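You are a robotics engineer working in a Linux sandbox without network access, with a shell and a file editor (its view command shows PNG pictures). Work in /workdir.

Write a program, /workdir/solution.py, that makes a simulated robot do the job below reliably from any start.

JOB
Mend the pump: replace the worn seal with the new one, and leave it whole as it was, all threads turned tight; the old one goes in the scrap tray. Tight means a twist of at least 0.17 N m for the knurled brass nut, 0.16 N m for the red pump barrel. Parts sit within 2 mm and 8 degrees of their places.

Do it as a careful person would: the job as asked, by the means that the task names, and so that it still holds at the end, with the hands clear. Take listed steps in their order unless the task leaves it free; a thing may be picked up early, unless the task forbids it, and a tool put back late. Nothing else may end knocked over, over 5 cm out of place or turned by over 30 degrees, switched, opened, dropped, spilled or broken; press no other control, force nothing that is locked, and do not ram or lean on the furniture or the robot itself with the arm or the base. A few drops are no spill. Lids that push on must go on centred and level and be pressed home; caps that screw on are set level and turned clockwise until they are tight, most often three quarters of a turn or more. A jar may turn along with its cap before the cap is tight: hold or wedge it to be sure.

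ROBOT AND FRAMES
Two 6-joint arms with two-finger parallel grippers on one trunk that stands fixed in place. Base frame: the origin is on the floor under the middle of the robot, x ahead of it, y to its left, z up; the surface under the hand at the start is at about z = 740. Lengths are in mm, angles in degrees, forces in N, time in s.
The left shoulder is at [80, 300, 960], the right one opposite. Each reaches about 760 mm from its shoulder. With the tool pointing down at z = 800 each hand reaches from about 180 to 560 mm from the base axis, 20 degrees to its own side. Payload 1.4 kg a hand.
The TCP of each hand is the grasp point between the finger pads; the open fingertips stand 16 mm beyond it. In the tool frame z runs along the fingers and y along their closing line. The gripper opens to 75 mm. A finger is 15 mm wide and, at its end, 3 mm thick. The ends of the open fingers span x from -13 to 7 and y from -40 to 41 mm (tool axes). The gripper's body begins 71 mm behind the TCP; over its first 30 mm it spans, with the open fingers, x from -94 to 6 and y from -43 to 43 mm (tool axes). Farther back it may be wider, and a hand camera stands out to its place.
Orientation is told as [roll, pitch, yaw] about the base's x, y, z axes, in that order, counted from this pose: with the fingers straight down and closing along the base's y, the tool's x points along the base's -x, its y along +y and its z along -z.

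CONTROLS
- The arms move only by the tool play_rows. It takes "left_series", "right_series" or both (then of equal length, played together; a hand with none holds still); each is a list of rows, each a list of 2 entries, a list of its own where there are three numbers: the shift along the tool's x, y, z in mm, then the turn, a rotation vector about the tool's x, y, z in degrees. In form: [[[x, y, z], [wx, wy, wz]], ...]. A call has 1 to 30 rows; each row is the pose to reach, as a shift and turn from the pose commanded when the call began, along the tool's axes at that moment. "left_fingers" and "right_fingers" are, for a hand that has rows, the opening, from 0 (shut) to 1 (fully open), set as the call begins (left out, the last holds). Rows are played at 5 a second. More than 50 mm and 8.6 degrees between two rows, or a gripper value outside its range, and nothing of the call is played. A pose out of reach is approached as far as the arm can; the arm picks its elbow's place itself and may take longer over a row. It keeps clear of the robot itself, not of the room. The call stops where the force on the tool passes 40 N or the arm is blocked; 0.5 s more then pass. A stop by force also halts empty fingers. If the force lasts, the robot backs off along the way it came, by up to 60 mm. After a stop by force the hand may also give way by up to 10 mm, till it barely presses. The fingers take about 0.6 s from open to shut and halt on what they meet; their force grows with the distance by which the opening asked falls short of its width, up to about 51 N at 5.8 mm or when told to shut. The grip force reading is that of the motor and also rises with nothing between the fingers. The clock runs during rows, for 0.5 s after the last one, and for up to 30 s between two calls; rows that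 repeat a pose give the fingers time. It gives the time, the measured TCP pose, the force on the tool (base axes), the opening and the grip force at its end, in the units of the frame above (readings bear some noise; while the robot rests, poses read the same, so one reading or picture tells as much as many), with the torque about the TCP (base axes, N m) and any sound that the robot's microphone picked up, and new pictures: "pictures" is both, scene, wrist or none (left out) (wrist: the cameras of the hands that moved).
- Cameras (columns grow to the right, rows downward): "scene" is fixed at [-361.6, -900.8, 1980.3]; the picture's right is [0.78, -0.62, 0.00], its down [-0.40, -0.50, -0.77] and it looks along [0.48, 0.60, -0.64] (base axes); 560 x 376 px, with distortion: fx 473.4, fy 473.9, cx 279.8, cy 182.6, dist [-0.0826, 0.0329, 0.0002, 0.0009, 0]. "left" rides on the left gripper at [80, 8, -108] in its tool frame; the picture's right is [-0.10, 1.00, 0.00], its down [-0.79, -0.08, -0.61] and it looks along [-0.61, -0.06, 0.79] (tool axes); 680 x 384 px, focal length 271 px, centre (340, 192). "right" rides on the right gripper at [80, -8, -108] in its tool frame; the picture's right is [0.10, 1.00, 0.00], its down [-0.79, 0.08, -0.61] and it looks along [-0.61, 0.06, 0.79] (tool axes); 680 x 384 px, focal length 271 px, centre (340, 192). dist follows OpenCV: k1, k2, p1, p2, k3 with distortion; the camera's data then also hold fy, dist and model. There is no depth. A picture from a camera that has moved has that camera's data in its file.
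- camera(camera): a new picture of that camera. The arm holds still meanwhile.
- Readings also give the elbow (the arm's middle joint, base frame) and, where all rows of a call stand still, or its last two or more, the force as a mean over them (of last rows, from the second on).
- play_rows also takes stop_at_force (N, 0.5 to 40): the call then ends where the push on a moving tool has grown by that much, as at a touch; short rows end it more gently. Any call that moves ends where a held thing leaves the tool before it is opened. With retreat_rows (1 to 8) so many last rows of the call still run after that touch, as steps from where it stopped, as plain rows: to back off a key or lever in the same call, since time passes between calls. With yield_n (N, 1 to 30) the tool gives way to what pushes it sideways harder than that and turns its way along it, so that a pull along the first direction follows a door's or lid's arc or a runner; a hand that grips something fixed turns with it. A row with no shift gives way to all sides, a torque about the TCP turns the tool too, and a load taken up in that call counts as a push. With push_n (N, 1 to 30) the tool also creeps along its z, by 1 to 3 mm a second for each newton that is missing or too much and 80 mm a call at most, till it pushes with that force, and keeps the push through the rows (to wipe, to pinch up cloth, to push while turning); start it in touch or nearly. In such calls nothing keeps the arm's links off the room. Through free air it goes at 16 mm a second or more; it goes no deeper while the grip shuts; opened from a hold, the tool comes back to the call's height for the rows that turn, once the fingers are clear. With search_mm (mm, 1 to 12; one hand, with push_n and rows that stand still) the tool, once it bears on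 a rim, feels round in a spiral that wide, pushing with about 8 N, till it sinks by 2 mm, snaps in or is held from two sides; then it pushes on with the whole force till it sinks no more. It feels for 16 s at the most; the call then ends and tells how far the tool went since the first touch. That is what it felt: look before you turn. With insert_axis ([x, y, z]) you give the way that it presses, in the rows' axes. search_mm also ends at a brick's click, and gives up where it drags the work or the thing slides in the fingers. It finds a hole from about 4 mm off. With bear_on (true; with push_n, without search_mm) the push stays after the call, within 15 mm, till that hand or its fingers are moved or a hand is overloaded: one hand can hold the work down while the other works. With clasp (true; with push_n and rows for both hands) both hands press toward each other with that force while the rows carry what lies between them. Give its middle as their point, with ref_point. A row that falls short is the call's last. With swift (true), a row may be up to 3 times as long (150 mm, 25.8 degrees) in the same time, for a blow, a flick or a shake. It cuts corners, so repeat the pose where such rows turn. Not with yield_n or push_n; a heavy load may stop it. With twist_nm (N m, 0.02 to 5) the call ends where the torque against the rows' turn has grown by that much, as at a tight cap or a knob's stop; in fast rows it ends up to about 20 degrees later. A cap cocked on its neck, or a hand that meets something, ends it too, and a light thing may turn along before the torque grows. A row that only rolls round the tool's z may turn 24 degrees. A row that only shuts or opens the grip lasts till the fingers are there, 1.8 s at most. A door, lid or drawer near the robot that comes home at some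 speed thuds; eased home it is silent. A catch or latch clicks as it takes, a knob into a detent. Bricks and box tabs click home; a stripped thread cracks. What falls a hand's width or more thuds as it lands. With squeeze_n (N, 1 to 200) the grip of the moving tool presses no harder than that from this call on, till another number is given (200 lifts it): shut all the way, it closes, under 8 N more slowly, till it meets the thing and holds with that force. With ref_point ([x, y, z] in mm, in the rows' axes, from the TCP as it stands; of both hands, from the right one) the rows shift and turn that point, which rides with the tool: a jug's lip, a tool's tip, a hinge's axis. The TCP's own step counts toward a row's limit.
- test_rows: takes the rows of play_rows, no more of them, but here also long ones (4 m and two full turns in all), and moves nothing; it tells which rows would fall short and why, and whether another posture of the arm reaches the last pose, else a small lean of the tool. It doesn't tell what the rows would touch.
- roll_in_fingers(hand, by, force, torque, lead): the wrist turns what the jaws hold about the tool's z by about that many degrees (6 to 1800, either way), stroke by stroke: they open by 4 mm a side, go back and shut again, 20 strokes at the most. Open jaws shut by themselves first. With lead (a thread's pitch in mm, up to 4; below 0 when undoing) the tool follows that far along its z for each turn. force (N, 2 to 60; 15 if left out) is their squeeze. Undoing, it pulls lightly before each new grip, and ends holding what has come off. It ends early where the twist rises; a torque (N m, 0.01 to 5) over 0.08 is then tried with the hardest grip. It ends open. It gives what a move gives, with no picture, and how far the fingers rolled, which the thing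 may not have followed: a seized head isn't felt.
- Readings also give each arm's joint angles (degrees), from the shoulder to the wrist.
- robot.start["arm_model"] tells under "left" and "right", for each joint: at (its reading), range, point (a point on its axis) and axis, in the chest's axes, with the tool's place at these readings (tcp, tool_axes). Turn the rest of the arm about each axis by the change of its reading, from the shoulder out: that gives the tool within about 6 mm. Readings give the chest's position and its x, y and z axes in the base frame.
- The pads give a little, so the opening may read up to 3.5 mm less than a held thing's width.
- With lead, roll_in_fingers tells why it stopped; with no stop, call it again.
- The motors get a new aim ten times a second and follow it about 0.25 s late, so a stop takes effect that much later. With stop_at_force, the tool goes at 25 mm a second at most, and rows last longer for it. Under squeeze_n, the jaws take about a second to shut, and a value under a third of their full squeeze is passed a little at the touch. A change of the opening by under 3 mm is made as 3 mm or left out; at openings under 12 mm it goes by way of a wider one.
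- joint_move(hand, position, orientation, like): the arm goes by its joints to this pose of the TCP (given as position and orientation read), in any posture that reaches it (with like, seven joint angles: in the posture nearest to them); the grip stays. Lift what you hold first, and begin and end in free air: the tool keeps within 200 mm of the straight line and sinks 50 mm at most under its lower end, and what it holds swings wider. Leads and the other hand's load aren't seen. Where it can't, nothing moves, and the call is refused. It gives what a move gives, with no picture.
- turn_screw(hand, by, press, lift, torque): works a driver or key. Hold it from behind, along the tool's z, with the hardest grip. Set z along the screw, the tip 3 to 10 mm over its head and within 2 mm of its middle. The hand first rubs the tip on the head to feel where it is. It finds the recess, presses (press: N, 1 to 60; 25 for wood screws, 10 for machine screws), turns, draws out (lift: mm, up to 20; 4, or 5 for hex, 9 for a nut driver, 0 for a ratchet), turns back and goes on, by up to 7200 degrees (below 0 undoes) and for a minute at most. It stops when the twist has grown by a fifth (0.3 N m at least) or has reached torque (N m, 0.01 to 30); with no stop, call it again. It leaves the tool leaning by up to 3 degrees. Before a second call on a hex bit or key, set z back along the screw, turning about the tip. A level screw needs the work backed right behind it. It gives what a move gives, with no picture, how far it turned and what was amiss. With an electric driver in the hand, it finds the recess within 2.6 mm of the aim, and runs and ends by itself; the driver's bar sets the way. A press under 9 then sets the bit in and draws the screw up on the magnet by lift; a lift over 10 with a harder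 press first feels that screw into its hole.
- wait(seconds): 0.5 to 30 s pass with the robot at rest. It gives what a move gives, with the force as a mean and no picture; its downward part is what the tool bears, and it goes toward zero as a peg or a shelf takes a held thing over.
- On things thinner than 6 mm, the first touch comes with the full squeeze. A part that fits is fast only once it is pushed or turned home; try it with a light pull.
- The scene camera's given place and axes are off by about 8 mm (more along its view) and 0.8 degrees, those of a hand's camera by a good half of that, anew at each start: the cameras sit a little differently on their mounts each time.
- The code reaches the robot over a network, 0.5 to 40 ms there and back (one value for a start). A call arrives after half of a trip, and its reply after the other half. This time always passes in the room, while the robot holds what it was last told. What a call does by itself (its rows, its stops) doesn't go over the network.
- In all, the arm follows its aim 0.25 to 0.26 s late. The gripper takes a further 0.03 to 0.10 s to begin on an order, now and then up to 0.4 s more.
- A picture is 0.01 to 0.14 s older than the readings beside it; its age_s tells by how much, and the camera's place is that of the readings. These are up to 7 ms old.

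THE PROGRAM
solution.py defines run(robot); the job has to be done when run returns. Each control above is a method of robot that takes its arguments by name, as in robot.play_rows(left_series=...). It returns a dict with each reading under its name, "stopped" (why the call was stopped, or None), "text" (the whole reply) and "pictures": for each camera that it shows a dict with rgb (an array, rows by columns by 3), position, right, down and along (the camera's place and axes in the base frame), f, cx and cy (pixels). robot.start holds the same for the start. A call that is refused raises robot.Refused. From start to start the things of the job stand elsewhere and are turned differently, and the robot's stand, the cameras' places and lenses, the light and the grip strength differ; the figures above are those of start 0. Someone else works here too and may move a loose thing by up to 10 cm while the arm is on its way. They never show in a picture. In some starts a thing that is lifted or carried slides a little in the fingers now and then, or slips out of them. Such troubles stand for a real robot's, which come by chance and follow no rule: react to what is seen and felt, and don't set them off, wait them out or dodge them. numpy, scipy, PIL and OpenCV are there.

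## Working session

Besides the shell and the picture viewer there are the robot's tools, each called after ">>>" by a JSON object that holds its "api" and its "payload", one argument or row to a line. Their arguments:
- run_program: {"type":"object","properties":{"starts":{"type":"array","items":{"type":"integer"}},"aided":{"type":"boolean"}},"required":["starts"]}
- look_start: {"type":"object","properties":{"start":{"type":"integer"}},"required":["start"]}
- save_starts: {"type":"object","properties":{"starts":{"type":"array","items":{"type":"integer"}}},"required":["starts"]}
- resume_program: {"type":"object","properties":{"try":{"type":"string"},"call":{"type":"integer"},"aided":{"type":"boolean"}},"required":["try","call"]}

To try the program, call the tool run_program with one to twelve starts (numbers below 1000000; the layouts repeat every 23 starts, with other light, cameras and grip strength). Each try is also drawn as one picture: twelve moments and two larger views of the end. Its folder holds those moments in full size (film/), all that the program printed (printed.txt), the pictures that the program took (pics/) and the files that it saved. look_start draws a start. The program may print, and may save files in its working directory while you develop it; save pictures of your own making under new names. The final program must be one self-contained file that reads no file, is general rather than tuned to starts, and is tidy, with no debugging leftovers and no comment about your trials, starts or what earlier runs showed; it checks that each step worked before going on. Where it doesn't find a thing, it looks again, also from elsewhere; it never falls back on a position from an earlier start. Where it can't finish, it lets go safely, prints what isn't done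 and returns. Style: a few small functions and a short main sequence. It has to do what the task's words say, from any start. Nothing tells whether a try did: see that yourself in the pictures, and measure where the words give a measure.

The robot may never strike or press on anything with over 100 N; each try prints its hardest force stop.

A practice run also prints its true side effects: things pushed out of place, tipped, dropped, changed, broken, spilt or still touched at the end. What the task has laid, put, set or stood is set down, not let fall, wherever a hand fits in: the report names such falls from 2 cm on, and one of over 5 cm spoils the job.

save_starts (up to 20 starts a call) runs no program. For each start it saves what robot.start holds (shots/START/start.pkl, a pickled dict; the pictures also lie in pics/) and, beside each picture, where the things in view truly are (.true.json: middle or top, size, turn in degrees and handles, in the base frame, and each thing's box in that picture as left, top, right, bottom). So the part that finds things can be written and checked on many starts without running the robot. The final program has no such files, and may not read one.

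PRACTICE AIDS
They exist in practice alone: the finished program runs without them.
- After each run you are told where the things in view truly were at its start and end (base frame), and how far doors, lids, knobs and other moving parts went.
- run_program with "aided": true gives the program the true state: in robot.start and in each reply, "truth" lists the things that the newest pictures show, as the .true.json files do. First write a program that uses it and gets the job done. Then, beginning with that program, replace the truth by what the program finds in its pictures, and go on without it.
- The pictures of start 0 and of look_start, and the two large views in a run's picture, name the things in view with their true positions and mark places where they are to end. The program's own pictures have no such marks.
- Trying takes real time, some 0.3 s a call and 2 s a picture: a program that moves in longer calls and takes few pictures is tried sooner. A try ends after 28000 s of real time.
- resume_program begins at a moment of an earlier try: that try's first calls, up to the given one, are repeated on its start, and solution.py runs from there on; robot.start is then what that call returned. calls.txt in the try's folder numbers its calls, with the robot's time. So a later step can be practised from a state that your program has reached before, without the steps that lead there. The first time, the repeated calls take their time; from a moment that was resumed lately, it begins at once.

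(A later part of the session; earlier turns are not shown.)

```bash
cd /workdir/dev; ls; cat build.sh; cat dbg.py; cat s.sh u.sh v.sh; cat res.py; cat rl2.py; cat ov.py full.py
```

```text
b1.py
b2.py
b3.py
ba0.py
build.sh
bun.py
col.py
core.py
dbg.py
e1.py
e10.py
e11.py
e12.py
e13.py
e14.py
e15.py
e16.py
e17.py
e18.py
e19.py
e2.py
e20.py
e21.py
e22.py
e23.py
e24.py
e3.py
e4.py
e5.py
e6.py
e7.py
e8.py
e9.py
fing.py
full.py
jo.py
jq.py
kin.py
lag.py
lib0.py
m1.py
mock.py
mont.py
old
ov.py
p1_base.py
p2_hand.py
p3_job.py
r2.py
reach.py
res.py
rl.py
rl2.py
s.sh
show.py
t.sh
t_id.py
t_plan.py
t_seal.py
tr.sh
u.sh
v.sh
vis.py
#!/bin/bash
# build.sh [main file]
cd /workdir/dev; cat p1_base.py p2_hand.py p3_job.py dbg.py $1 > ../solution.py; cd ..; python -c "import solution"


import pickle, sys, copy as _copy, time as _time
LOG, PICS, SNAP, OUT = [], [], [], []
np.set_printoptions(suppress=True, linewidth=200)
THINGS = {t.name: t for t in (SEAL, WORN, SPREADER, NUT, BARREL, PUMP, TRAY)}
ROBOT = {}
def _tag(depth=2):
    fr = sys._getframe(depth); names = []
    while fr and len(names) < 3 and fr.f_code.co_name != 'run':
        n = fr.f_code.co_name
        if n not in ('play', 'note', '<module>', 'main', 'run', 'wrapped', '<lambda>', '<genexpr>', 'best') and not n.startswith('_'): names.append(n)
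        fr = fr.f_back
    return '<'.join(names)
def say(*a):
    OUT.append(' '.join(str(np.round(x, 2)) if isinstance(x, (np.ndarray, float, np.floating)) else str(x) for x in a))
def _truth(r):
    return {t['name'].split()[-1] if 'seal' not in t['name'] else t['name']: (t['centre'], t['yaw'], t['tilt']) for t in r.get('truth', []) if any(w in t['name'] for w in ('seal', 'spreader', 'nut', 'barrel', 'scrap tray'))}
_note = Hand.note
def _note2(h, r):
    _note(h, r)
    aim = getattr(h, 'aim', h.read)
    LOG.append(dict(tag=_tag(), side=h.side, r={k: v for k, v in r.items() if k not in ('pictures', 'truth', 'arm_model')}, aim=(aim.p, aim.R), pose=(h.pose.p, h.pose.R), goal=getattr(h, 'goal', aim).p))
    e = Rotation.from_matrix(h.pose.R @ DOWN).as_euler('xyz', degrees=True)
    part = f" part={np.round((h.pose @ h.hold.inv()).p - [0, 0, TABLE], 1)}" if h.held else ''
    say(f"{r['time']:6.1f} {h.side[0]} {_tag():24s} p={np.round(h.pose.p, 1)} o={np.round(e, 1)} miss={np.round(getattr(h, 'goal', aim).p - h.read.p, 1)} F={r[h.side + '_force']} Tz={h.torque[2]} w={h.width} g={r[h.side + '_gripper_force']}{part}")
    extra = [l for l in r['text'].split('\n') if not l.startswith(('left_', 'right_', 'time', 'chest', 'left joints allow', 'right joints allow', 'stops so far', 'taken', 'truth'))]
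    if extra: say('       !', ' | '.join(extra)[:300])
Hand.note = _note2
class Spy:
    def __init__(s, robot): s.r, s.start, s.n, s.Refused = robot, robot.start, 0, robot.Refused
    def __getattr__(s, k):
        def f(**kw):
            s.n += 1; s.last = getattr(s.r, k)(**kw); return s.last
        return f
_look = Hand.look
def _look2(h, **kw):
    before = h.hold
    v = _look(h, **kw); r = h.robot.last; pic = dict(r['pictures'][h.side])
    pic['rgb'] = cv2.imencode('.png', pic['rgb'][..., ::-1])[1].tobytes()
    PICS.append(dict(side=h.side, pic=pic, camera=(v.camera.p, v.camera.R), read=(h.read.p, h.read.R), mount=(h.mount.p, h.mount.R), gain=h.gain, width=float(h.width), t=LOG[-1]['r']['time'], tag=_tag(), truth=_truth(r),
                     held=h.held and h.held.name, hold=h.held and (before.p, before.R), masks=v.masks, load=v.load, fits=ROBOT.pop('fits', [])))
    t = _truth(r).get(h.held.name) if h.held else None
    say(f'       pic {len(PICS) - 1} {_tag()}', *(['hold', h.hold.inv().p, angle(h.hold.R @ DOWN), 'part', (h.pose @ h.hold.inv()).p - [0, 0, TABLE], 'truth', t] if h.held else []))
    return v
Hand.look = _look2
_fit = View.fit
def _fit2(v, bodies, guess, mm, degrees, span, *others):
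    pose, share = _fit(v, bodies, guess, mm, degrees, span, *others)
    rel = v.camera.inv() @ pose
    rec = dict(bodies=[(np.float32(b[0]), b[1], b[2]) for b in bodies], rel=(rel.p, rel.R), share=share, guess=(guess.p, guess.R), camera=(v.camera.p, v.camera.R), args=(mm, degrees, span))
    tag = _tag()
    (ROBOT.setdefault('fits', []) if tag.startswith('look') else PICS[-1 - len(others)]['fits']).append(rec)
    for o in others:
        rel = o.camera.inv() @ pose; PICS[-1]['fits'].append(dict(rec, rel=(rel.p, rel.R), camera=(o.camera.p, o.camera.R))); PICS[-1]['masks'] = o.masks
    say('         fit', tag.split('<')[0], share, 'd', pose.p - guess.p, angle(pose.R @ guess.R.T))
    return pose, share
View.fit = _fit2
_search = View.search
def _search2(v, marks, places):
    pose, score = _search(v, marks, places)
    name = [n for n, t in THINGS.items() if t.marks is marks]
    if score > .2: say('         search', *name, float(score), pose.p[:2], round(bearing(pose.R[:, 0])), 'truth', PICS[-1]['truth'].get({'scrap tray': 'tray', 'pump': 'barrel'}.get(name[0], name[0])))
    return pose, score
View.search = _search2
_correct = Hand.correct
def _correct2(h, true):
    _correct(h, true); say('         error', h.error.p, angle(h.error.R), 'true', h.pose.p)
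Hand.correct = _correct2
def _hand_state(h):
    P = lambda p: p and (p.p.tolist(), p.R.tolist())
    return dict(poses={k: P(getattr(h, k)) for k in ('error', 'twist', 'aim', 'goal', 'mount', 'hold')}, lead=h.lead.tolist(), sag=h.sag.tolist(), gain=np.array(h.gain).tolist(), held=h.held and h.held.name)
def snap(bench, name):
    h = bench.hand; P = lambda p: p and (p.p.tolist(), p.R.tolist())
    SNAP.append(dict(name=name, calls=h.robot.n, time=LOG[-1]['r']['time'], **_hand_state(h), watcher=_hand_state(bench.watcher),
                     mounted={k.name: float(z) for k, z in bench.mounted.items()}, things={k.name: P(p) for k, p in bench.poses.items()}))
    say('==== SNAP', name, LOG[-1]['r']['time'])
def restore(robot, S):
    P = lambda p: p and Pose(p[0], np.array(p[1])); hands = []
    for side, T in (('left', S), ('right', S.get('watcher'))):
        if side not in robot.start.get('pictures', {}):
            robot.start.setdefault('pictures', {})[side] = robot.camera(camera=side)['pictures'][side]
        h = Hand(robot, side); hands.append(h)
        if T:
            for k, p in T['poses'].items(): setattr(h, k, P(p))
            h.lead, h.gain, h.held = np.array(T['lead']), np.array(T['gain']), THINGS.get(T['held'])
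            h.sag = np.array(T.get('sag', np.zeros(6)))
    b = Bench(*hands)
    b.mounted = {THINGS[k]: z for k, z in S['mounted'].items()}; b.poses = {THINGS[k]: P(p) for k, p in S['things'].items()}
    return b
_sight = Bench.sight
def _sight2(b):
    o = _sight(b); h = b.hand
    say('   SIGHT', o, 'tilt', angle(h.part.R @ upright((0, 0, 0), bearing(h.part.R[:, 0])).R.T)[:2], 'hold', h.hold.inv().p, 'truth', PICS[-1]['truth'].get(h.held.name) or PICS[-2]['truth'].get(h.held.name)); return o
Bench.sight = _sight2
_gauge = Bench.gauge
def _gauge2(b, part):
    o = _gauge(b, part); say('   GAUGE', part.name, float(b.mounted.get(part, -1)), 'truth', PICS[-1]['truth'].get(part.name) or PICS[-2]['truth'].get(part.name)); return o
Bench.gauge = _gauge2
def _stage(name):
    f = globals().get(name)
    def wrapped(bench, *a, **k):
        snap(bench, name + ' ' + ' '.join(getattr(x, 'name', '') for x in a)); return f(bench, *a, **k)
    wrapped.__name__ = name
    if f: globals()[name] = wrapped
for _n in ('take_off', 'put_on', 'slip_on', 'screw_down', 'recover', 'lower_barrel'): _stage(_n)
_print = print
def print(*a):
    import traceback
    say('#### ', *a); say(traceback.format_exc() if sys.exc_info()[0] else ''); _print(*[str(x)[:150] for x in a])
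_run = globals().get('run')
def run(robot):
    import traceback
    t = _time.time(); spy = Spy(robot)
    try: (globals().get('main') or _run)(spy)
    except Exception: say(traceback.format_exc()); _print(traceback.format_exc()[-200:])
    finally:
        pickle.dump(dict(log=LOG, pics=PICS, snaps=SNAP, ncalls=spy.n), open('log.pkl', 'wb')); open('trace.txt', 'w').write('\n'.join(OUT) + '\n')
        _print('real', round(_time.time() - t), 'cpu', round(_time.process_time()), 'pics', len(PICS), 'last', SNAP and SNAP[-1]['name'])
#!/bin/bash
# s.sh run : one line per stage, with setbacks and gauges
for r in /workdir/runs/$1*; do echo "== $(basename $r)"; grep -E "SNAP|####|GAUGE|heard|! stopped" $r/trace.txt | sed -E 's/ +/ /g; s/==== SNAP //; s/truth \(\[([^]]*)\], [^,]*, ([0-9]*)\)/T \1 t\2/; s/; the commanded.*//; s/\(left hand\)//; s/\.0,/,/g; s/stopped in row [0-9]+ : the//' | cut -c1-70 | tr '\n' '|'; echo; done
#!/bin/bash
# u.sh run t0 t1 [width] [keep]: compact trace between two robot times
r=$(ls -d /workdir/runs/$1* | head -1)
awk -v a=$2 -v b=$3 '/^ *[0-9]+\.[0-9] [lr] /{t=$1} t>=a && t<=b' $r/trace.txt | grep -E "^ *[0-9]+\.[0-9] [lr] |SIGHT|GAUGE|SNAP|####|  ! ${5:+|$5}" | sed -E 's/ +/ /g; s/\[ /[/g; s/ \]/]/g; s/ l / /; s/(<[a-z_]+)<[a-z_<>]+ p=/\1 p=/; s/ o=\[/ o[/; s/miss=/m/; s/F=\[[^,]*,[^,]*, ([^]]*)\]/Fz=\1/; s/ truth \(\[([^]]*)\], [^,]*, ([0-9]*)\)/ T \1 t\2/; s/\.0,/,/g; s/ hold \[[^]]*\] T/ T/; s/ p=\[[^]]*\]( .*part=)/\1/; s/ g=[-0-9.]*//; s/ Tz=/ T/; s/; the commanded.*//' | cut -c1-${4:-130}
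#!/bin/bash
./u.sh "$@" | sed -E 's/ o\[[^]]*\]//; s/ m\[[^]]*\]//; s/ T-?0\.[0-9]+//; s/ part=\[[^ ]* [^ ]* ([^]]*)\]/ z\1/; s/ p=\[[^ ]* [^ ]* ([^]]*)\]/ Z\1/; s/shiver<//; s/<[a-z_]+//; s/Fz=/F/; s/ w=/ w/' | tr '\n' '|' | sed 's/| SIGHT/\n SIGHT/g'; echo
# res.py run snapname|list mainfile  -> builds solution.py that restores the snap as S; prints the call number
import sys, pickle, glob, subprocess
run=sorted(glob.glob(f'/workdir/runs/{sys.argv[1]}*'))[0]
d=pickle.load(open(run+'/log.pkl','rb'))
calls=[l.split() for l in open(run+'/calls.txt')]
calls=[(int(c[0]),float(c[1]),c[3]) for c in calls if c and c[0].isdigit()]
total=d.get('ncalls')
for k,s in enumerate(d['snaps']):
    s['call']=s['calls']+(len(calls)-total if total else 0)
    if sys.argv[2]=='list': print(k,s['name'],s['time'],'call',s['call'],calls[s['call']-1])
if sys.argv[2]!='list':
    s=d['snaps'][int(sys.argv[2])]
    open('/tmp/S.py','w').write('S = '+repr(s)+'\n'+open(sys.argv[3]).read())
    subprocess.run(['./build.sh','/tmp/S.py'])
    print(run.split('/')[-1],s['name'],s['time'],'call',s['call'],calls[s['call']-1])
import sys, pickle, glob, importlib.util
import numpy as np, cv2
np.set_printoptions(suppress=True, linewidth=220)
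ns={}
exec(''.join(open('/workdir/dev/'+f).read() for f in ('p1_base.py','p2_hand.py','p3_job.py')), globals())
def load(run):
    d=pickle.load(open(sorted(glob.glob(f'/workdir/runs/{run}*/log.pkl'))[0],'rb'))
    for p in d['pics']: p['pic']['rgb']=cv2.imdecode(np.frombuffer(p['pic']['rgb'],np.uint8),1)[...,::-1].copy()
    return d
START=pickle.load(open('/workdir/shots/1/start.pkl','rb'))
def plot(panels, T=None, W=1250, H=165, out='/tmp/m.png'):
    """panels: list of (label, [(t, y), ...])"""
    cols=[(200,80,0),(0,0,220),(0,150,0),(150,0,150)]
    T=T or (min(np.min(t) for _,c in panels for t,_ in c),max(np.max(t) for _,c in panels for t,_ in c))
    ims=[]
    for label,curves in panels:
        im=np.full((H,W,3),255,np.uint8); lo=min(np.min(y) for _,y in curves); hi=max(np.max(y) for _,y in curves)+1e-6
        step=[s for s in (.05,.1,.2,.5,1,2,5,10,20,50,100) if (hi-lo)/s<8][0]
        Y=lambda y:H-8-(np.array(y)-lo)/(hi-lo)*(H-16)
        for g in np.arange(np.ceil(lo/step)*step,hi,step):
            cv2.line(im,(45,int(Y(g))),(W,int(Y(g))),(220,220,220)); cv2.putText(im,f'{g:.1f}',(0,int(Y(g))+4),0,.38,(0,0,0))
        for (t,y),c in zip(curves,cols):
            pts=np.int32(np.c_[50+(np.array(t)-T[0])/(T[1]-T[0])*(W-60),Y(y)]); cv2.polylines(im,[pts],False,c,1,cv2.LINE_AA)
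            for p in pts: cv2.circle(im,tuple(p),2,c,-1)
        cv2.putText(im,str(label),(55,14),0,.5,(0,0,0)); im[-1]=0; ims.append(im)
    cv2.imwrite(out,np.vstack(ims))
def joints(d,t0=0,t1=1e9):
    arm=Arm(START,'left'); T,QA,QR=[],[],[]
    for e in d['log']:
        r=e['r']
        if t0<=r['time']<=t1 and e['side']=='left':
            q=np.array(r['left_joint angles'])[arm.used]
            read=Pose(r['left_position'],Rotation.from_euler('xyz',r['left_orientation'],degrees=True).as_matrix()@DOWN)
            T.append(r['time']); QA.append(arm.angles(Pose(*e['aim']),q)); QR.append(arm.angles(read,q))
    return np.array(T),np.array(QA),np.array(QR)
def mkview(p, camera=None):
    v=View(p['pic'],p['gain'],camera or Pose(*p['camera'])); v.masks=p['masks']; return v
# ov.py run cols scale halfw halfh picIdx... : crops round the last fit with the outline samples drawn
import sys; sys.path.insert(0,'/workdir/dev')
from rl2 import *
d=load(sys.argv[1]); cols=int(sys.argv[2]); sc=float(sys.argv[3]); hw,hh=int(sys.argv[4]),int(sys.argv[5])
ims=[]
for k in map(int,sys.argv[6:]):
    p=d['pics'][k]; v=mkview(p); rgb=np.pad(p['pic']['rgb'],((400,400),(400,400),(0,0)))
    f=p['fits'][-1] if p['fits'] else None
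    c=np.int32(v.pixels(Pose(*f['rel'])@f['bodies'][0][0]).mean(0)) if f else np.array([340,192])
    o=c-[hw,hh]
    im=cv2.resize(rgb[400+o[1]:400+o[1]+2*hh,400+o[0]:400+o[0]+2*hw],None,fx=sc,fy=sc,interpolation=cv2.INTER_CUBIC).copy()
    for f,col in zip(p['fits'][::-1],[(255,0,255),(0,255,255),(255,255,0),(255,255,255)]):
        for _,model,_ in v.outline(f['bodies'],Pose(*f['rel'])):
            for u in (v.pixels(Pose(*f['rel'])@model)-o+.5)*sc-.5: cv2.circle(im,tuple(np.int32(np.round(u))),1,col,-1)
    cv2.putText(im,str(k),(3,15),0,.5,(255,255,0),1); ims.append(im)
while len(ims)%cols: ims.append(ims[0]*0)
cv2.imwrite('/tmp/m.png',np.vstack([np.hstack(ims[i:i+cols]) for i in range(0,len(ims),cols)])[...,::-1])
# full.py run cols scale picIdx... : whole pictures with the last two fits drawn
import sys; sys.path.insert(0,'/workdir/dev')
from rl2 import *
d=load(sys.argv[1]); cols=int(sys.argv[2]); sc=float(sys.argv[3]); ims=[]
for k in map(int,sys.argv[4:]):
    p=d['pics'][k]; v=mkview(p)
    im=cv2.resize(p['pic']['rgb'],None,fx=sc,fy=sc,interpolation=cv2.INTER_AREA if sc<1 else cv2.INTER_CUBIC).copy()
    for f,col in zip(p['fits'][::-1],[(255,0,255),(0,255,255)]):
        for _,model,_ in v.outline(f['bodies'],Pose(*f['rel'])):
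            for u in (v.pixels(Pose(*f['rel'])@model)+.5)*sc-.5: cv2.circle(im,tuple(np.int32(np.round(u))),1 if sc>1 else 0,col,-1)
    cv2.putText(im,str(k),(3,15),0,.5,(255,255,0),1); ims.append(im)
while len(ims)%cols: ims.append(ims[0]*0)
cv2.imwrite('/tmp/m.png',np.vstack([np.hstack(ims[i:i+cols]) for i in range(0,len(ims),cols)])[...,::-1])
```

```bash
cd /workdir/dev; ls ../runs | tail -12; ./s.sh 034
```

```text
026_start1
027_start1
028_start1
029_start1
030_start1
031_start1
032_start1
033_start1
034_start0
034_start2
034_start22
034_start7
== 034_start0
take_off barrel 11.0|take_off nut 140.8|take_off spreader 356.9|take_off worn seal 391.9|put_on new seal 418.4|slip_on new seal 437.6| GAUGE new seal 115.59 T 477, 205, 860.0 t0|put_on spreader 538.0|slip_on spreader 555.7| GAUGE spreader 118.15 T 477, 205, 866.0 t0|put_on nut 597.1|slip_on nut 612.2|screw_down nut 661.3| !  torque grew by the amount asked| GAUGE nut 134.26 T 477, 205, 878.0 t0|put_on barrel 876.5|slip_on barrel 897.2|lower_barrel 981.1|screw_down barrel 1029.5| !  torque grew by the amount asked|#### Setback: the pump is not seen| o = _gauge(b, part); say(' GAUGE', part.name, float(b.mounted.get(par|recover barrel 1148.9|#### Setback: the pump is not seen| o = _gauge(b, part); say(' GAUGE', part.name, float(b.mounted.get(par|recover barrel 1161.9|#### Setback: the pump is not seen| o = _gauge(b, part); say(' GAUGE', part.name, float(b.mounted.get(par|recover barrel 1174.8|#### Setback: the pump is not seen| o = _gauge(b, part); say(' GAUGE', part.name, float(b.mounted.get(par|recover barrel 1187.7|#### Setback: the pump is not seen| o = _gauge(b, part); say(' GAUGE', part.name, float(b.mounted.get(par|#### Stopped: the barrel keeps going wrong. Not done: put on the barre|
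== 034_start2
take_off barrel 18.3|take_off nut 154.7|take_off spreader 398.1|#### Setback: the spreader cannot be gripped|recover spreader 425.6| GAUGE spreader 119.4 T 477, 55, 866.0 t2|take_off spreader 438.6|take_off worn seal 472.8|put_on new seal 500.8|slip_on new seal 520.1| !  held thing left the tool|#### Setback: the new seal slipped from the fingers|recover new seal 689.2| GAUGE new seal 141.24 T 478, 55, 885.0 t8|put_on new seal 704.1| GAUGE new seal 116.84 T 477, 55, 860.0 t2|#### Setback: the new seal is not home|recover new seal 733.1| GAUGE new seal 116.58 T 477, 55, 860.0 t2|put_on new seal 745.2| GAUGE new seal 116.54 T 477, 55, 861.0 t2|#### Setback: the new seal is not home|recover new seal 771.4| GAUGE new seal 116.6 T 477, 55, 861.0 t2|put_on new seal 783.5| GAUGE new seal 116.6 T 477, 55, 861.0 t2|#### Setback: the new seal is not home|recover new seal 811.2| GAUGE new seal 116.61 T 477, 55, 861.0 t2|put_on new seal 823.3| GAUGE new seal 116.6 T 477, 55, 860.0 t2|#### Setback: the new seal is not home|#### Stopped: the new seal keeps going wrong. Not done: put on the new|
== 034_start22
take_off barrel 11.8|take_off nut 147.5|take_off spreader 375.0|take_off worn seal 408.7|put_on new seal 432.7|slip_on new seal 453.5| !  held thing left the tool|#### Setback: the new seal slipped from the fingers|recover new seal 502.4| GAUGE new seal 115.5 T 527, 155, 860.0 t2|put_on new seal 520.2| GAUGE new seal 117.86 T 527, 155, 860.0 t2|#### Setback: the new seal is not home|recover new seal 545.0| GAUGE new seal 117.55 T 527, 155, 860.0 t2|put_on new seal 558.6| GAUGE new seal 117.26 T 527, 155, 860.0 t1|#### Setback: the new seal is not home|recover new seal 579.8| GAUGE new seal 117.73 T 527, 155, 860.0 t1|put_on new seal 593.5| GAUGE new seal 117.46 T 527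, 155, 860.0 t2|#### Setback: the new seal is not home|recover new seal 614.9| GAUGE new seal 117.25 T 527, 155, 860.0 t2|put_on new seal 628.5| GAUGE new seal 117.21 T 527, 155, 860.0 t2|#### Setback: the new seal is not home|#### Stopped: the new seal keeps going wrong. Not done: put on the new|
== 034_start7
take_off barrel 14.4|take_off nut 143.9|take_off spreader 353.5|#### Setback: the spreader cannot be gripped|recover spreader 377.3| GAUGE spreader 118.1 T 477, 105, 866.0 t0|take_off spreader 390.3|take_off worn seal 420.5|put_on new seal 447.0|slip_on new seal 513.3| !  held thing left the tool|#### Setback: the new seal slipped from the fingers|recover new seal 546.7| GAUGE new seal 142.55 T 477, 105, 885.0 t3|put_on new seal 562.8| GAUGE new seal 116.23 T 477, 105, 860.0 t0|put_on spreader 595.1|slip_on spreader 611.4| GAUGE spreader 118.72 T 478, 105, 866.0 t0|put_on nut 739.5|slip_on nut 757.4|screw_down nut 791.4| !  torque grew by the amount asked| GAUGE nut 134.5 T 477, 105, 878.0 t0|put_on barrel 998.7|slip_on barrel 1023.1|lower_barrel 1101.3|lower_barrel 1192.1|screw_down barrel 1240.0| !  torque grew by the amount asked| GAUGE barrel 49.43 T 477, 105, 854.0 t0|#### The pump is mended.|
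```

```bash
cd /workdir/dev; sed -i 's#runs/$1\* | head -1#runs/$1* | sort | head -1#' u.sh; ./v.sh 034_start7 513 595; echo; ./v.sh 034_start0 437 538; echo;  ./v.sh 034_start22 453 545
```

```text
 513.3 go F-1.8 w25.3 z162.7|==== SNAP slip_on new seal 513.3| 516.9 r go Z951.4 F-3.7 w0.0
 SIGHT [3.04 0.62 154.62] tilt [-0.3 0.26] T 480, 106, 898.0 t1| 520.2 settle F-0.2 w25.3 z153.9
 SIGHT [-1.5 -2.27 153.21] tilt [0.1 0.13] T 476, 103, 897.0 t1| 523.5 trim F0.8 w25.3 z145.6
 SIGHT [0.62 -0.34 145.86] tilt [0.96 0.15] T 478, 105, 889.0 t2| 525.3 sink F-0.2 w25.3 z141.| 528.5 trim F-0.6 w25.3 z141.4| 530.2 sink F-1.2 w25.3 z141.3| 533.3 trim F1.5 w25.3 z141.1| 535.0 sink F0.5 w25.1 z140.9| 538.1 trim F-2.5 w25.1 z140.5| 539.8 sink F-0.1 w25.1 z140.4| 543.0 trim F-3.1 w25.1 z140.6
 SIGHT [-1.19 -0. 141.52] tilt [1.42 1.06] T 477, 105, 885.0 t4| 543.8 relax F-0.8 w25.3 z141.6| 544.5 slip_on F-0.3 w25.3 z141.5| 546.7 go F1.4 w0.0 z152.8| ! stopped in row 3 (left hand): the held thing left the tool|#### Setback: the new seal slipped from the fingers|==== SNAP recover new seal 546.7| 550.2 r go Z958.1 F1.6 w0.0| 550.9 relax Z917.1 F0.9 w0.0| 552.0 release Z916.9 F0.7 w51.7| 552.7 go Z916.9 F0.8 w51.7| 553.4 go Z918.5 F-2.1 w51.7| 555.2 go Z916.3 F0.3 w51.7| 558.7 r go Z954.5 F-6.1 w0.0| GAUGE new seal 142.55 T 477, 105, 885.0 t3| 562.8 r go Z958.5 F1.0 w0.0|==== SNAP put_on new seal 562.8| 563.5 go Z917.1 F0.3 w51.7| 565.2 go Z911.7 F3.0 w51.7| 566.0 go Z902.9 F1.4 w51.7| 569.2 settle Z899.9 F0.4 w51.7| 570.6 grip Z900.3 F1.2 w27.0| 571.3 press F1.2 w27.2 z143.3| 572.0 go F8.2 w27.2 z142.6| 572.8 go F5.6 w27.2 z142.6| 573.6 go F8.7 w27.2 z140.8| 575.6 go F16.2 w27.0 z119.| 576.4 go F15.5 w27.0 z119.5| 577.3 go F14.6 w27.0 z118.5| 578.1 go F21.3 w27.0 z118.4| 578.9 go F22.8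 w27.0 z117.7| 579.7 go F27.2 w27.0 z113.1| 580.5 go F32.3 w27.4 z107.7| 581.4 go F19.3 w27.0 z114.7| 582.3 go F5.0 w27.0 z116.4| 583.3 relax F0.0 w27.0 z117.1| 584.2 release Z872.6 F0.7 w51.9| 584.9 go Z872.4 F1.3 w51.9| 586.0 go Z915.8 F-3.2 w51.9| 587.7 go Z916. F0.7 w51.9| 591.2 r go Z954.4 F-1.3 w0.0| GAUGE new seal 116.23 T 477, 105, 860.0 t0|

 437.6 go F1.5 w24.0 z157.5|==== SNAP slip_on new seal 437.6| 441.5 r go Z952.3 F-5.3 w0.0
 SIGHT [-1.61 1.33 156.22] tilt [-0.15 1.36] T 475, 207, 901.0 t1
 SIGHT [-1.63 1.28 156.31] tilt [-0.13 1.38] T 475, 207, 901.0 t1| 445.1 trim F-0.1 w24.0 z143.7
 SIGHT [0.98 0.8 144.18] tilt [0.07 1.96] T 477, 206, 889.0 t1| 448.4 trim F-0.3 w24.0 z144.6
 SIGHT [-0.02 -0.25 144.26] tilt [-0.21 2.24] T 476, 205, 889.0 t2| 451.6 trim F-0.3 w24.0 z144.1
 SIGHT [0.75 -0.27 144.01] tilt [-0.1 2.01] T 477, 205, 889.0 t1| 453.5 sink F-1.1 w24.2 z139.5| 456.6 trim F1.3 w24.2 z140.| 458.4 sink F1.5 w24.2 z139.6| 461.5 trim F-0.4 w24.2 z140.| 463.2 sink F1.9 w24.2 z139.6| 466.3 trim F1.1 w24.0 z139.9| 468.1 sink F0.5 w24.2 z139.6| 471.2 trim F1.4 w24.2 z140.
 SIGHT [0.07 0.03 140.44] tilt [0.42 2.6] T 477, 205, 885.0 t0| 472.1 relax F0.7 w24.2 z140.4| 472.8 slip_on F-0.8 w24.0 z140.4| 473.9 go F-3.1 w24.2 z142.3| 474.8 go F-4.4 w24.0 z161.6| 475.6 r go Z952.2 F-4.7 w0.0
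 SIGHT [-0.6 -0.22 158.21] tilt [-0.02 0.3] T 476, 205, 902.0 t2| 479.0 settle F-0.6 w24.0 z153.1
 SIGHT [-0.07 -2.3 153.16] tilt [-0.17 0.2] T 476, 203, 898.0 t3| 482.2 trim F0.6 w24.0 z145.5
 SIGHT [0.68 -0.43 145.62] tilt [0.61 0.74] T 477, 205, 891.0 t2| 484.1 sink F0.9 w24.0 z140.2| 487.2 trim F0.6 w24.0 z140.7| 488.9 sink F0.9 w24.0 z140.4| 492.1 trim F0.4 w24.0 z140.7| 493.8 sink F3.0 w24.0 z140.5| 496.9 trim F0.7 w24.0 z140.7| 498.6 sink F1.5 w24.0 z140.3| 501.8 trim F0.3 w24.0 z140.7
 SIGHT [-0.44 0.13 139.83] tilt [0.84 1.4] T 476, 205, 885.0 t6| 502.6 relax F-0.6 w24.0 z139.9| 503.4 slip_on F0.2 w24.0 z139.8| 506.3 go F-4.3 w27.5 z143.5| 507.2 go F-4.1 w27.5 z152.3| 507.9 r go Z948.7 F0.6 w0.0
 SIGHT [-0.72 -0.84 159.29] tilt [-0.23 -6.23] T 476, 204, 903.0 t7| 511.6 settle F0.6 w27.5 z158.5| 514.7 settle F0.7 w27.5 z152.8
 SIGHT [0.45 -0.24 145.36] tilt [-0.07 1.31] T 477, 205, 889.0 t0| 516.5 sink F0.4 w27.5 z141.1| 519.7 trim F0.9 w27.5 z141.4
 SIGHT [-0.64 -0.17 141.76] tilt [0.14 2.06] T 476, 205, 886.0 t0| 521.0 press F2.0 w26.8 z141.6| 521.8 go F6.1 w26.8 z140.| 522.6 go F7.3 w26.8 z137.1| 523.4 go F11.9 w26.8 z132.3| 525.4 go F16.7 w26.8 z117.4| 526.2 go F14.3 w26.8 z116.2| 526.9 go F6.4 w26.8 z117.5| 527.6 go F2.8 w26.8 z118.6| 528.6 relax F1.7 w26.8 z119.5| 529.5 release Z882.8 F1.7 w51.8| 530.2 go Z882.8 F-0.6 w51.8| 531.1 go Z913.4 F-3.9 w51.8| 533.0 go Z917.7 F0.0 w51.8| 533.7 r go Z947.6 F-2.3 w0.0| GAUGE new seal 115.59 T 477, 205, 860.0 t0| 538.0 r go Z955.4 F1.7 w0.0|==== SNAP put_on spreader 538.0|

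 453.5 go F0.4 w25.5 z164.9|==== SNAP slip_on new seal 453.5| 457.6 r go Z951.5 F-5.0 w0.0
 SIGHT [2.63 0.84 163.7] tilt [-0.01 0.18] T 529, 156, 908.0 t1| 461.0 settle F-0.6 w25.5 z153.
 SIGHT [0.4 -1.36 152.71] tilt [0.15 0.15] T 527, 154, 897.0 t1| 464.3 trim F-0.5 w25.5 z143.6
 SIGHT [1.21 -0.9 143.94] tilt [0.56 0.83] T 528, 154, 888.0 t1| 467.6 trim F1.9 w25.5 z143.7
 SIGHT [1.26 -0.05 142.75] tilt [0.89 0.92] T 528, 155, 887.0 t2| 470.9 trim F0.4 w25.5 z142.2
 SIGHT [0.99 -0.21 142.66] tilt [0.77 1.] T 528, 155, 887.0 t2| 474.1 trim F-0.5 w25.5 z143.4
 SIGHT [0.4 -1.41 143.55] tilt [0.75 1.05] T 527, 154, 888.0 t2| 477.4 trim F0.1 w25.5 z144.
 SIGHT [0.54 0.21 143.27] tilt [1.21 1.08] T 527, 155, 888.0 t1| 479.3 sink F1.0 w25.5 z139.6| 484.4 trim F3.4 w27.6 z141.1
 SIGHT [-0.07 0.1 140.61] tilt [1.26 1.44] T 527, 155, 885.0 t1| 485.8 press F0.9 w26.9 z140.2| 486.5 go F6.3 w26.9 z140.3| 487.4 go F4.5 w26.9 z140.6| 488.3 go F8.1 w26.9 z137.5| 490.5 go F18.2 w26.9 z119.2| 491.3 go F12.5 w26.9 z119.2| 492.1 go F15.2 w26.9 z119.| 493.0 go F21.1 w26.9 z118.| 493.8 go F25.0 w26.9 z116.9| 494.6 go F28.8 w26.9 z115.8| 495.4 go F29.3 w26.9 z115.9| 498.6 relax F3.4 w26.9 z131.5| 499.9 slip_on F0.1 w27.6 z131.2| 502.4 go F0.2 w10.8 z147.1| ! stopped in row 5 (left hand): the held thing left the tool|#### Setback: the new seal slipped from the fingers|==== SNAP recover new seal 502.4| 506.6 r go Z956.7 F0.1 w0.0| 507.9 relax Z902.9 F-0.1 w5.6| 508.8 release Z902.8 F0.0 w52.1| 509.5 go Z902.8 F0.6 w52.1| 510.2 go Z920.5 F-1.7 w52.1| 511.9 go Z915.7 F0.3 w52.1| 515.9 r go Z954.5 F-6.2 w0.0| GAUGE new seal 115.5 T 527, 155, 860.0 t2| 520.2 r go Z956.9 F2.1 w0.0|==== SNAP put_on new seal 520.2| 521.0 go Z916.7 F-0.5 w52.1| 522.7 go Z912.2 F2.2 w52.1| 524.1 go Z869.6 F-1.1 w52.1| 527.3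 settle Z871.3 F-0.9 w52.1| 528.4 grip Z871.5 F0.8 w26.9| 529.2 press F1.0 w26.9 z114.4| 529.9 go F5.4 w26.9 z113.3| 530.6 go F0.0 w26.9 z113.9| 531.3 go F1.0 w26.9 z113.7| 532.4 relax F0.7 w26.9 z114.5| 533.3 release Z871.3 F0.5 w52.1| 534.0 go Z871.4 F-2.9 w52.1| 535.0 go Z923.1 F-3.7 w52.1| 536.7 go Z916.2 F1.4 w52.1| 540.6 r go Z955. F-5.2 w0.0| GAUGE new seal 117.86 T 527, 155, 860.0 t2| 545.0 r go Z957.5 F3.1 w0.0|#### Setback: the new seal is not home|==== SNAP recover new seal 545.0|
```

```bash
cd /workdir/dev; ./v.sh 034_start7 611 757; echo; ./v.sh 034_start7 1023 1240
```

```text
 611.4 go F-1.0 w19.9 z161.5|==== SNAP slip_on spreader 611.4| 615.1 r go Z952.8 F-4.6 w0.0
 SIGHT [-0.73 0.42 163.71] tilt [-0.4 -0.14] T 476, 105, 911.0 t1| 618.5 settle F-0.6 w19.8 z155.2
 SIGHT [0.14 1.95 154.86] tilt [0.11 -0.08] T 477, 107, 902.0 t1| 621.8 trim F0.1 w19.8 z145.1
 SIGHT [-0.62 -0.28 145.16] tilt [-0.16 1.02] T 476, 105, 892.0 t1| 625.0 trim F-1.1 w19.8 z144.1
 SIGHT [-0.61 1.04 143.78] tilt [0.06 1.] T 477, 106, 891.0 t1| 628.2 trim F1.1 w19.8 z143.7
 SIGHT [1.28 0.35 143.83] tilt [-0.28 0.69] T 478, 105, 891.0 t0| 631.5 trim F0.0 w19.8 z143.8
 SIGHT [1.48 1.01 143.74] tilt [-0.4 0.8] T 479, 106, 891.0 t0| 634.7 trim F1.1 w19.8 z143.1
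 SIGHT [0.3 1.46 143.26] tilt [-0.71 1.23] T 477, 106, 890.0 t1| 638.0 trim F0.3 w19.8 z142.6
 SIGHT [0.28 1.18 142.71] tilt [-1.14 1.4] T 477, 106, 890.0 t1| 641.2 trim F1.6 w19.8 z143.| 642.9 sink F0.5 w19.8 z141.1| 646.1 trim F1.1 w19.6 z141.6
 SIGHT [0.56 0.96 141.71] tilt [-1.58 1.72] T 478, 106, 889.0 t1| 646.9 press F1.6 w19.4 z141.7| 647.6 go F3.1 w19.4 z130.8| 649.4 go F7.3 w19.4 z123.2| 650.2 go F3.8 w19.4 z124.2| 651.2 go F4.9 w19.4 z124.| 652.1 go F10.1 w19.4 z124.1| 652.9 go F14.9 w19.4 z123.9| 653.7 go F18.3 w19.4 z123.2| 654.5 go F24.4 w19.4 z120.9| 655.3 go F28.3 w19.4 z122.1| 656.1 go F30.7 w19.4 z117.7| 659.1 relax F0.7 w19.4 z131.7| 659.8 slip_on F3.0 w19.6 z131.9| 661.3 go F-3.5 w19.6 z147.8| 662.6 go F-3.0 w19.6 z160.1| 663.4 r go Z953.6 F-4.3 w0.0
 SIGHT [-10.07 4.47 152.] tilt [0.91 2.43] T 466, 109, 899.0 t8| 666.7 settle F0.5 w19.6 z155.4
 SIGHT [-0.96 0.62 155.95] tilt [0.36 -0.03] T 475, 106, 903.0 t5| 670.0 trim F0.6 w19.6 z144.7
 SIGHT [-1.05 1.79 145.84] tilt [0.83 0.93] T 476, 107, 892.0 t6| 673.2 trim F0.8 w19.6 z145.2
 SIGHT [1.71 0.69 145.09] tilt [0.32 0.42] T 479, 106, 891.0 t6| 676.5 trim F0.8 w19.6 z144.6
 SIGHT [0.78 1.5 144.51] tilt [0.19 0.74] T 478, 106, 891.0 t6| 679.7 trim F0.2 w19.6 z144.5
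 SIGHT [1.31 0.38 144.89] tilt [-0.55 0.9] T 478, 105, 891.0 t6| 683.0 trim F0.8 w19.6 z145.2
 SIGHT [1.32 0.99 144.87] tilt [-0.77 1.12] T 478, 106, 891.0 t6| 686.2 trim F-0.9 w19.6 z142.9
 SIGHT [0.09 0.97 142.99] tilt [-0.88 1.45] T 477, 106, 889.0 t6| 689.5 trim F-1.3 w19.6 z142.8| 691.2 sink F2.4 w19.6 z142.3| 694.3 trim F-0.1 w19.6 z142.5
 SIGHT [0.7 2.61 143.04] tilt [-1.22 1.46] T 478, 108, 889.0 t6| 695.2 relax F1.2 w19.6 z143.| 695.9 slip_on F0.6 w19.6 z143.| 697.0 go F-3.5 w19.6 z154.9| 697.9 go F-3.0 w19.6 z160.4| 698.6 r go Z952.5 F2.6 w0.0
 SIGHT [0.35 2.18 158.68] tilt [0.01 1.01] T 477, 107, 905.0 t6| 702.0 settle F0.0 w19.6 z154.8
 SIGHT [-2.48 -0.23 155.48] tilt [0.21 0.2] T 474, 105, 902.0 t5| 705.2 trim F2.4 w19.6 z145.1
 SIGHT [0.47 0.39 143.26] tilt [0.72 0.46] T 478, 105, 890.0 t5| 708.5 trim F-0.5 w19.6 z143.2
 SIGHT [1.13 0.68 143.22] tilt [0.71 0.41] T 478, 106, 889.0 t5| 711.7 trim F-0.7 w19.6 z142.9
 SIGHT [1. 1.77 142.58] tilt [0.51 0.64] T 478, 107, 889.0 t5| 715.0 trim F-1.1 w19.6 z141.7
 SIGHT [0.69 0.73 141.8] tilt [-0.1 0.91] T 478, 106, 888.0 t6| 718.2 trim F-0.7 w19.6 z141.8
 SIGHT [0.38 0.68 141.81] tilt [-0.37 1.05] T 477, 106, 888.0 t5| 720.1 sink F0.6 w19.6 z140.8| 723.2 trim F1.3 w19.6 z141.4
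 SIGHT [0.98 0.62 141.56] tilt [-0.45 0.93] T 478, 106, 888.0 t5| 724.5 press F-0.5 w19.2 z141.4| 725.3 go F1.1 w19.2 z129.5| 727.1 go F8.1 w19.2 z117.5| 728.1 go F4.9 w19.2 z118.3| 728.8 go F1.2 w19.2 z118.6| 729.5 go F0.6 w19.2 z118.5| 730.6 relax F1.8 w19.2 z119.2| 731.5 release Z884.2 F-0.1 w45.2| 732.2 go Z883.1 F-0.7 w45.2| 733.2 go Z917.3 F-4.0 w45.2| 734.9 go Z921.5 F-2.3 w45.2| 735.6 r go Z951.3 F-3.0 w0.0| GAUGE spreader 118.72 T 478, 105, 866.0 t0| 739.5 r go Z959.4 F0.5 w0.0|==== SNAP put_on nut 739.5| 740.2 go Z921. F-2.4 w45.2| 743.4 go Z822.6 F3.9 w45.2| 744.7 go Z775.9 F3.9 w45.2| 747.9 settle Z772.2 F0.7 w45.2| 749.5 go Z759.9 F8.9 w45.2| 750.6 pick Z759.8 F9.3 w24.1| 751.8 grip Z759.8 F8.3 w24.1| 753.3 go F-3.7 w23.9 z50.| 754.9 go F-3.3 w23.9 z160.9|

1023.1 go F-3.0 w33.4 z160.6|==== SNAP slip_on barrel 1023.1|1026.8 r go Z956.4 F-5.1 w0.0
 SIGHT [0.13 -1.64 159.72] tilt [-0.29 0.89] T 478, 104, 964.0 t1|1030.2 settle F0.0 w33.4 z148.7|1033.3 settle F-1.3 w33.4 z152.3|1036.5 settle F1.1 w33.4 z153.6
 SIGHT [-1.92 -0.39 153.33] tilt [0.34 0.29] T 476, 104, 957.0 t1|1039.8 trim F-0.6 w33.4 z125.3
 SIGHT [-2.74 0.48 125.23] tilt [1.24 2.33] T 477, 104, 930.0 t3|1043.2 trim F1.6 w33.4 z125.2
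 SIGHT [-2.69 0.21 125.1] tilt [1.17 2.17] T 477, 104, 930.0 t2|1046.5 trim F1.2 w33.4 z125.
 SIGHT [-2.28 0.27 125.33] tilt [0.78 1.85] T 477, 104, 930.0 t2|1049.8 trim F-0.7 w33.4 z125.4
 SIGHT [-2.05 1.12 125.14] tilt [1.04 1.44] T 477, 105, 929.0 t2|1053.2 trim F0.3 w33.4 z125.
 SIGHT [-1.28 0.05 125.11] tilt [0.4 1.07] T 477, 105, 929.0 t1|1056.5 trim F2.1 w33.4 z124.9
 SIGHT [-1.21 0.64 124.99] tilt [-0.13 0.88] T 477, 105, 929.0 t1|1059.9 trim F2.1 w33.4 z124.9|1061.6 sink F2.2 w33.4 z124.7|1064.7 trim F1.3 w33.4 z124.8
 SIGHT [-1.35 0.82 124.13] tilt [-0.46 0.54] T 476, 105, 929.0 t1|1065.7 relax F2.2 w33.4 z123.9|1066.4 slip_on F3.5 w33.4 z124.3|1067.5 go F-0.9 w33.4 z132.9|1069.0 go F-4.4 w33.4 z160.5|1069.8 r go Z956.3 F-0.8 w0.0
 SIGHT [-1.76 0.14 161.73] tilt [0.09 -0.04] T 475, 105, 966.0 t0|1073.2 settle F-1.8 w33.4 z153.2|1076.4 settle F0.3 w33.4 z151.9|1079.5 settle F0.8 w33.4 z150.
 SIGHT [-3.67 1.06 149.25] tilt [0.37 1.04] T 475, 105, 953.0 t1|1082.8 trim F5.4 w33.4 z142.4
 SIGHT [-5.37 4.14 143.65] tilt [1.07 1.56] T 473, 108, 947.0 t2|1086.2 trim F3.1 w33.4 z125.7
 SIGHT [1.12 -2.01 125.25] tilt [0.63 1.91] T 480, 102, 929.0 t2|1089.5 trim F2.8 w33.4 z125.3
 SIGHT [1.28 -1.97 125.17] tilt [0.56 1.58] T 480, 103, 929.0 t2|1092.9 trim F-2.5 w33.4 z123.7
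 SIGHT [-1.35 -0.42 122.38] tilt [0.84 2.12] T 478, 104, 927.0 t2|1096.2 trim F-1.0 w33.4 z118.
 SIGHT [-1.18 0.1 117.93] tilt [0.69 1.81] T 478, 105, 923.0 t2|1098.2 sink F-2.7 w33.4 z117.4|1101.3 trim F-1.0 w33.4 z113.3
 SIGHT [-1.07 0.47 114.33] tilt [0.17 1.79] T 478, 105, 918.0 t2|==== SNAP lower_barrel 1101.3|1103.2 sink F-2.4 w33.4 z111.1|1106.4 trim F1.2 w33.4 z108.8
 SIGHT [-1.31 0.95 108.52] tilt [0.2 2.03] T 478, 105, 913.0 t2|1107.3 press F0.4 w33.4 z108.5|1108.1 go F1.9 w33.4 z91.5|1109.0 go F1.7 w33.4 z86.7|1109.7 go F-1.2 w33.4 z87.4|1110.4 go F-1.4 w33.4 z87.1|1111.9 go F1.8 w33.4 z65.
 SIGHT [-0.88 0.2 66.03] tilt [-0.49 -0.37] T 476, 105, 870.0 t1|1115.2 settle F0.0 w33.4 z59.6|1118.4 settle F-1.5 w33.4 z61.2|1121.5 settle F-2.3 w33.4 z61.2
 SIGHT [-1.36 0.11 61.16] tilt [0.16 -0.04] T 476, 105, 865.0 t0|1124.9 settle F-2.0 w33.4 z60.7|1128.0 settle F0.2 w33.4 z62.9|1131.1 settle F-0.4 w33.4 z62.4
 SIGHT [-1.57 0.45 62.11] tilt [0.14 0.19] T 476, 105, 866.0 t1|1133.1 sink F1.3 w33.4 z58.3|1136.2 trim F0.9 w33.4 z57.7
 SIGHT [-1.96 0.77 58.01] tilt [-0.09 0.55] T 476, 105, 862.0 t1|1137.1 press F0.2 w33.4 z58.|1137.8 go F7.1 w33.4 z57.2|1138.7 go F9.3 w33.4 z59.2|1139.6 go F14.7 w33.4 z59.1|1140.5 go F17.1 w33.4 z59.2|1141.5 go F21.9 w33.4 z58.4|1142.4 go F23.6 w33.4 z57.9|1143.3 go F27.0 w33.4 z55.1|1144.3 go F31.7 w33.4 z52.5|1147.7 relax F3.9 w33.4 z65.6|1148.4 slip_on F3.4 w33.4 z65.6|1149.9 go F-3.4 w33.4 z76.4|1153.4 go F-3.7 w33.4 z156.4|1154.1 r go Z955.8 F-0.2 w0.0
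 SIGHT [-7.17 2.8 144.65] tilt [0.84 2.25] T 473, 107, 948.0 t3|1157.6 settle F-1.6 w33.4 z153.|1160.7 settle F-0.7 w33.4 z151.9|1163.8 settle F-2.4 w33.4 z152.7
 SIGHT [-3.84 0.79 153.07] tilt [0.1 0.54] T 474, 106, 957.0 t1|1167.2 trim F6.0 w33.4 z142.6
 SIGHT [-6.71 4.1 143.66] tilt [1.09 1.29] T 472, 108, 947.0 t2|1170.6 trim F5.4 w33.4 z143.6
 SIGHT [-6.53 3.94 143.58] tilt [0.92 1.13] T 472, 108, 947.0 t2|1173.9 trim F6.4 w33.4 z143.7
 SIGHT [-6.36 3.71 143.59] tilt [0.72 1.18] T 472, 108, 947.0 t2|1177.3 trim F7.6 w33.4 z143.5
 SIGHT [-6.16 3.41 143.48] tilt [0.73 1.26] T 472, 108, 947.0 t1|1180.6 trim F7.4 w33.4 z143.5
 SIGHT [-5.81 3.31 143.51] tilt [0.45 1.18] T 472, 108, 947.0 t1|1184.0 trim F0.9 w33.4 z125.9
 SIGHT [1. -2.72 125.49] tilt [-0.15 0.98] T 479, 103, 929.0 t1|1187.3 trim F0.5 w33.4 z125.7|1189.0 sink F-0.2 w33.4 z125.6|1192.1 trim F0.8 w33.4 z123.5
 SIGHT [-1.12 0.74 122.07] tilt [-0.28 1.34] T 477, 105, 927.0 t1|==== SNAP lower_barrel 1192.1|1194.1 sink F2.3 w33.4 z119.9|1197.2 trim F-3.0 w33.4 z115.9
 SIGHT [-1.34 0.38 115.72] tilt [-0.05 1.55] T 478, 105, 921.0 t1|1198.2 press F-1.8 w33.4 z115.7|1199.1 go F1.0 w33.4 z98.2|1200.0 go F-1.0 w33.4 z87.2|1200.7 go F0.0 w33.4 z88.|1201.4 go F-1.3 w33.4 z87.7|1202.9 go F1.0 w33.4 z62.5
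 SIGHT [-0.21 -0.21 64.52] tilt [-0.45 -1.08] T 476, 105, 869.0 t1|1206.3 settle F-0.9 w33.4 z59.5|1209.4 settle F0.0 w33.4 z59.6|1212.5 settle F-1.3 w33.4 z61.2
 SIGHT [-1.45 -0.23 60.73] tilt [0.06 0.23] T 476, 104, 865.0 t1|1215.9 settle F-1.1 w33.4 z63.3|1219.0 settle F0.2 w33.4 z60.8|1222.1 settle F-1.1 w33.4 z61.9
 SIGHT [-1.65 0.77 61.8] tilt [0.19 0.25] T 476, 105, 866.0 t1|1224.1 sink F-0.6 w33.4 z57.6|1227.2 trim F1.7 w33.4 z57.8
 SIGHT [-2.15 0.33 58.01] tilt [-0.04 0.75] T 476, 105, 862.0 t1|1228.2 press F0.7 w33.4 z58.1|1228.9 go F2.3 w33.6 z53.9|1229.8 go F13.2 w33.4 z55.4|1230.5 go F8.1 w33.4 z56.|1231.2 go F5.4 w33.4 z56.|1234.8 r go Z955.2 F0.6 w0.0|1237.7 go F3.4 w33.4 z55.9|1238.9 go F-5.8 w33.4 z57.8|1240.0 go F6.8 w33.4 z56.4|==== SNAP screw_down barrel 1240.0|
```

```bash
cd /workdir/dev; grep -l "search_mm" *.py old/* ; grep -n "search_mm" *.py old/* | cut -c1-220 | head -20; grep -l "search_mm" ../runs/*/calls.txt; ls ../runs/034_start7; head -5 ../runs/034_start7/calls.txt
```

```text
e12.py
e12.py:22:    hand.play([hand.aim] * 3, push_n=6, search_mm=4, insert_axis=axis)
calls.txt
film
film.png
log.pkl
pics
printed.txt
solution.py
trace.txt
1 1.6 s play_rows
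2 1.6 s camera
3 1.6 s camera
4 3.2 s play_rows
5 3.2 s camera
```

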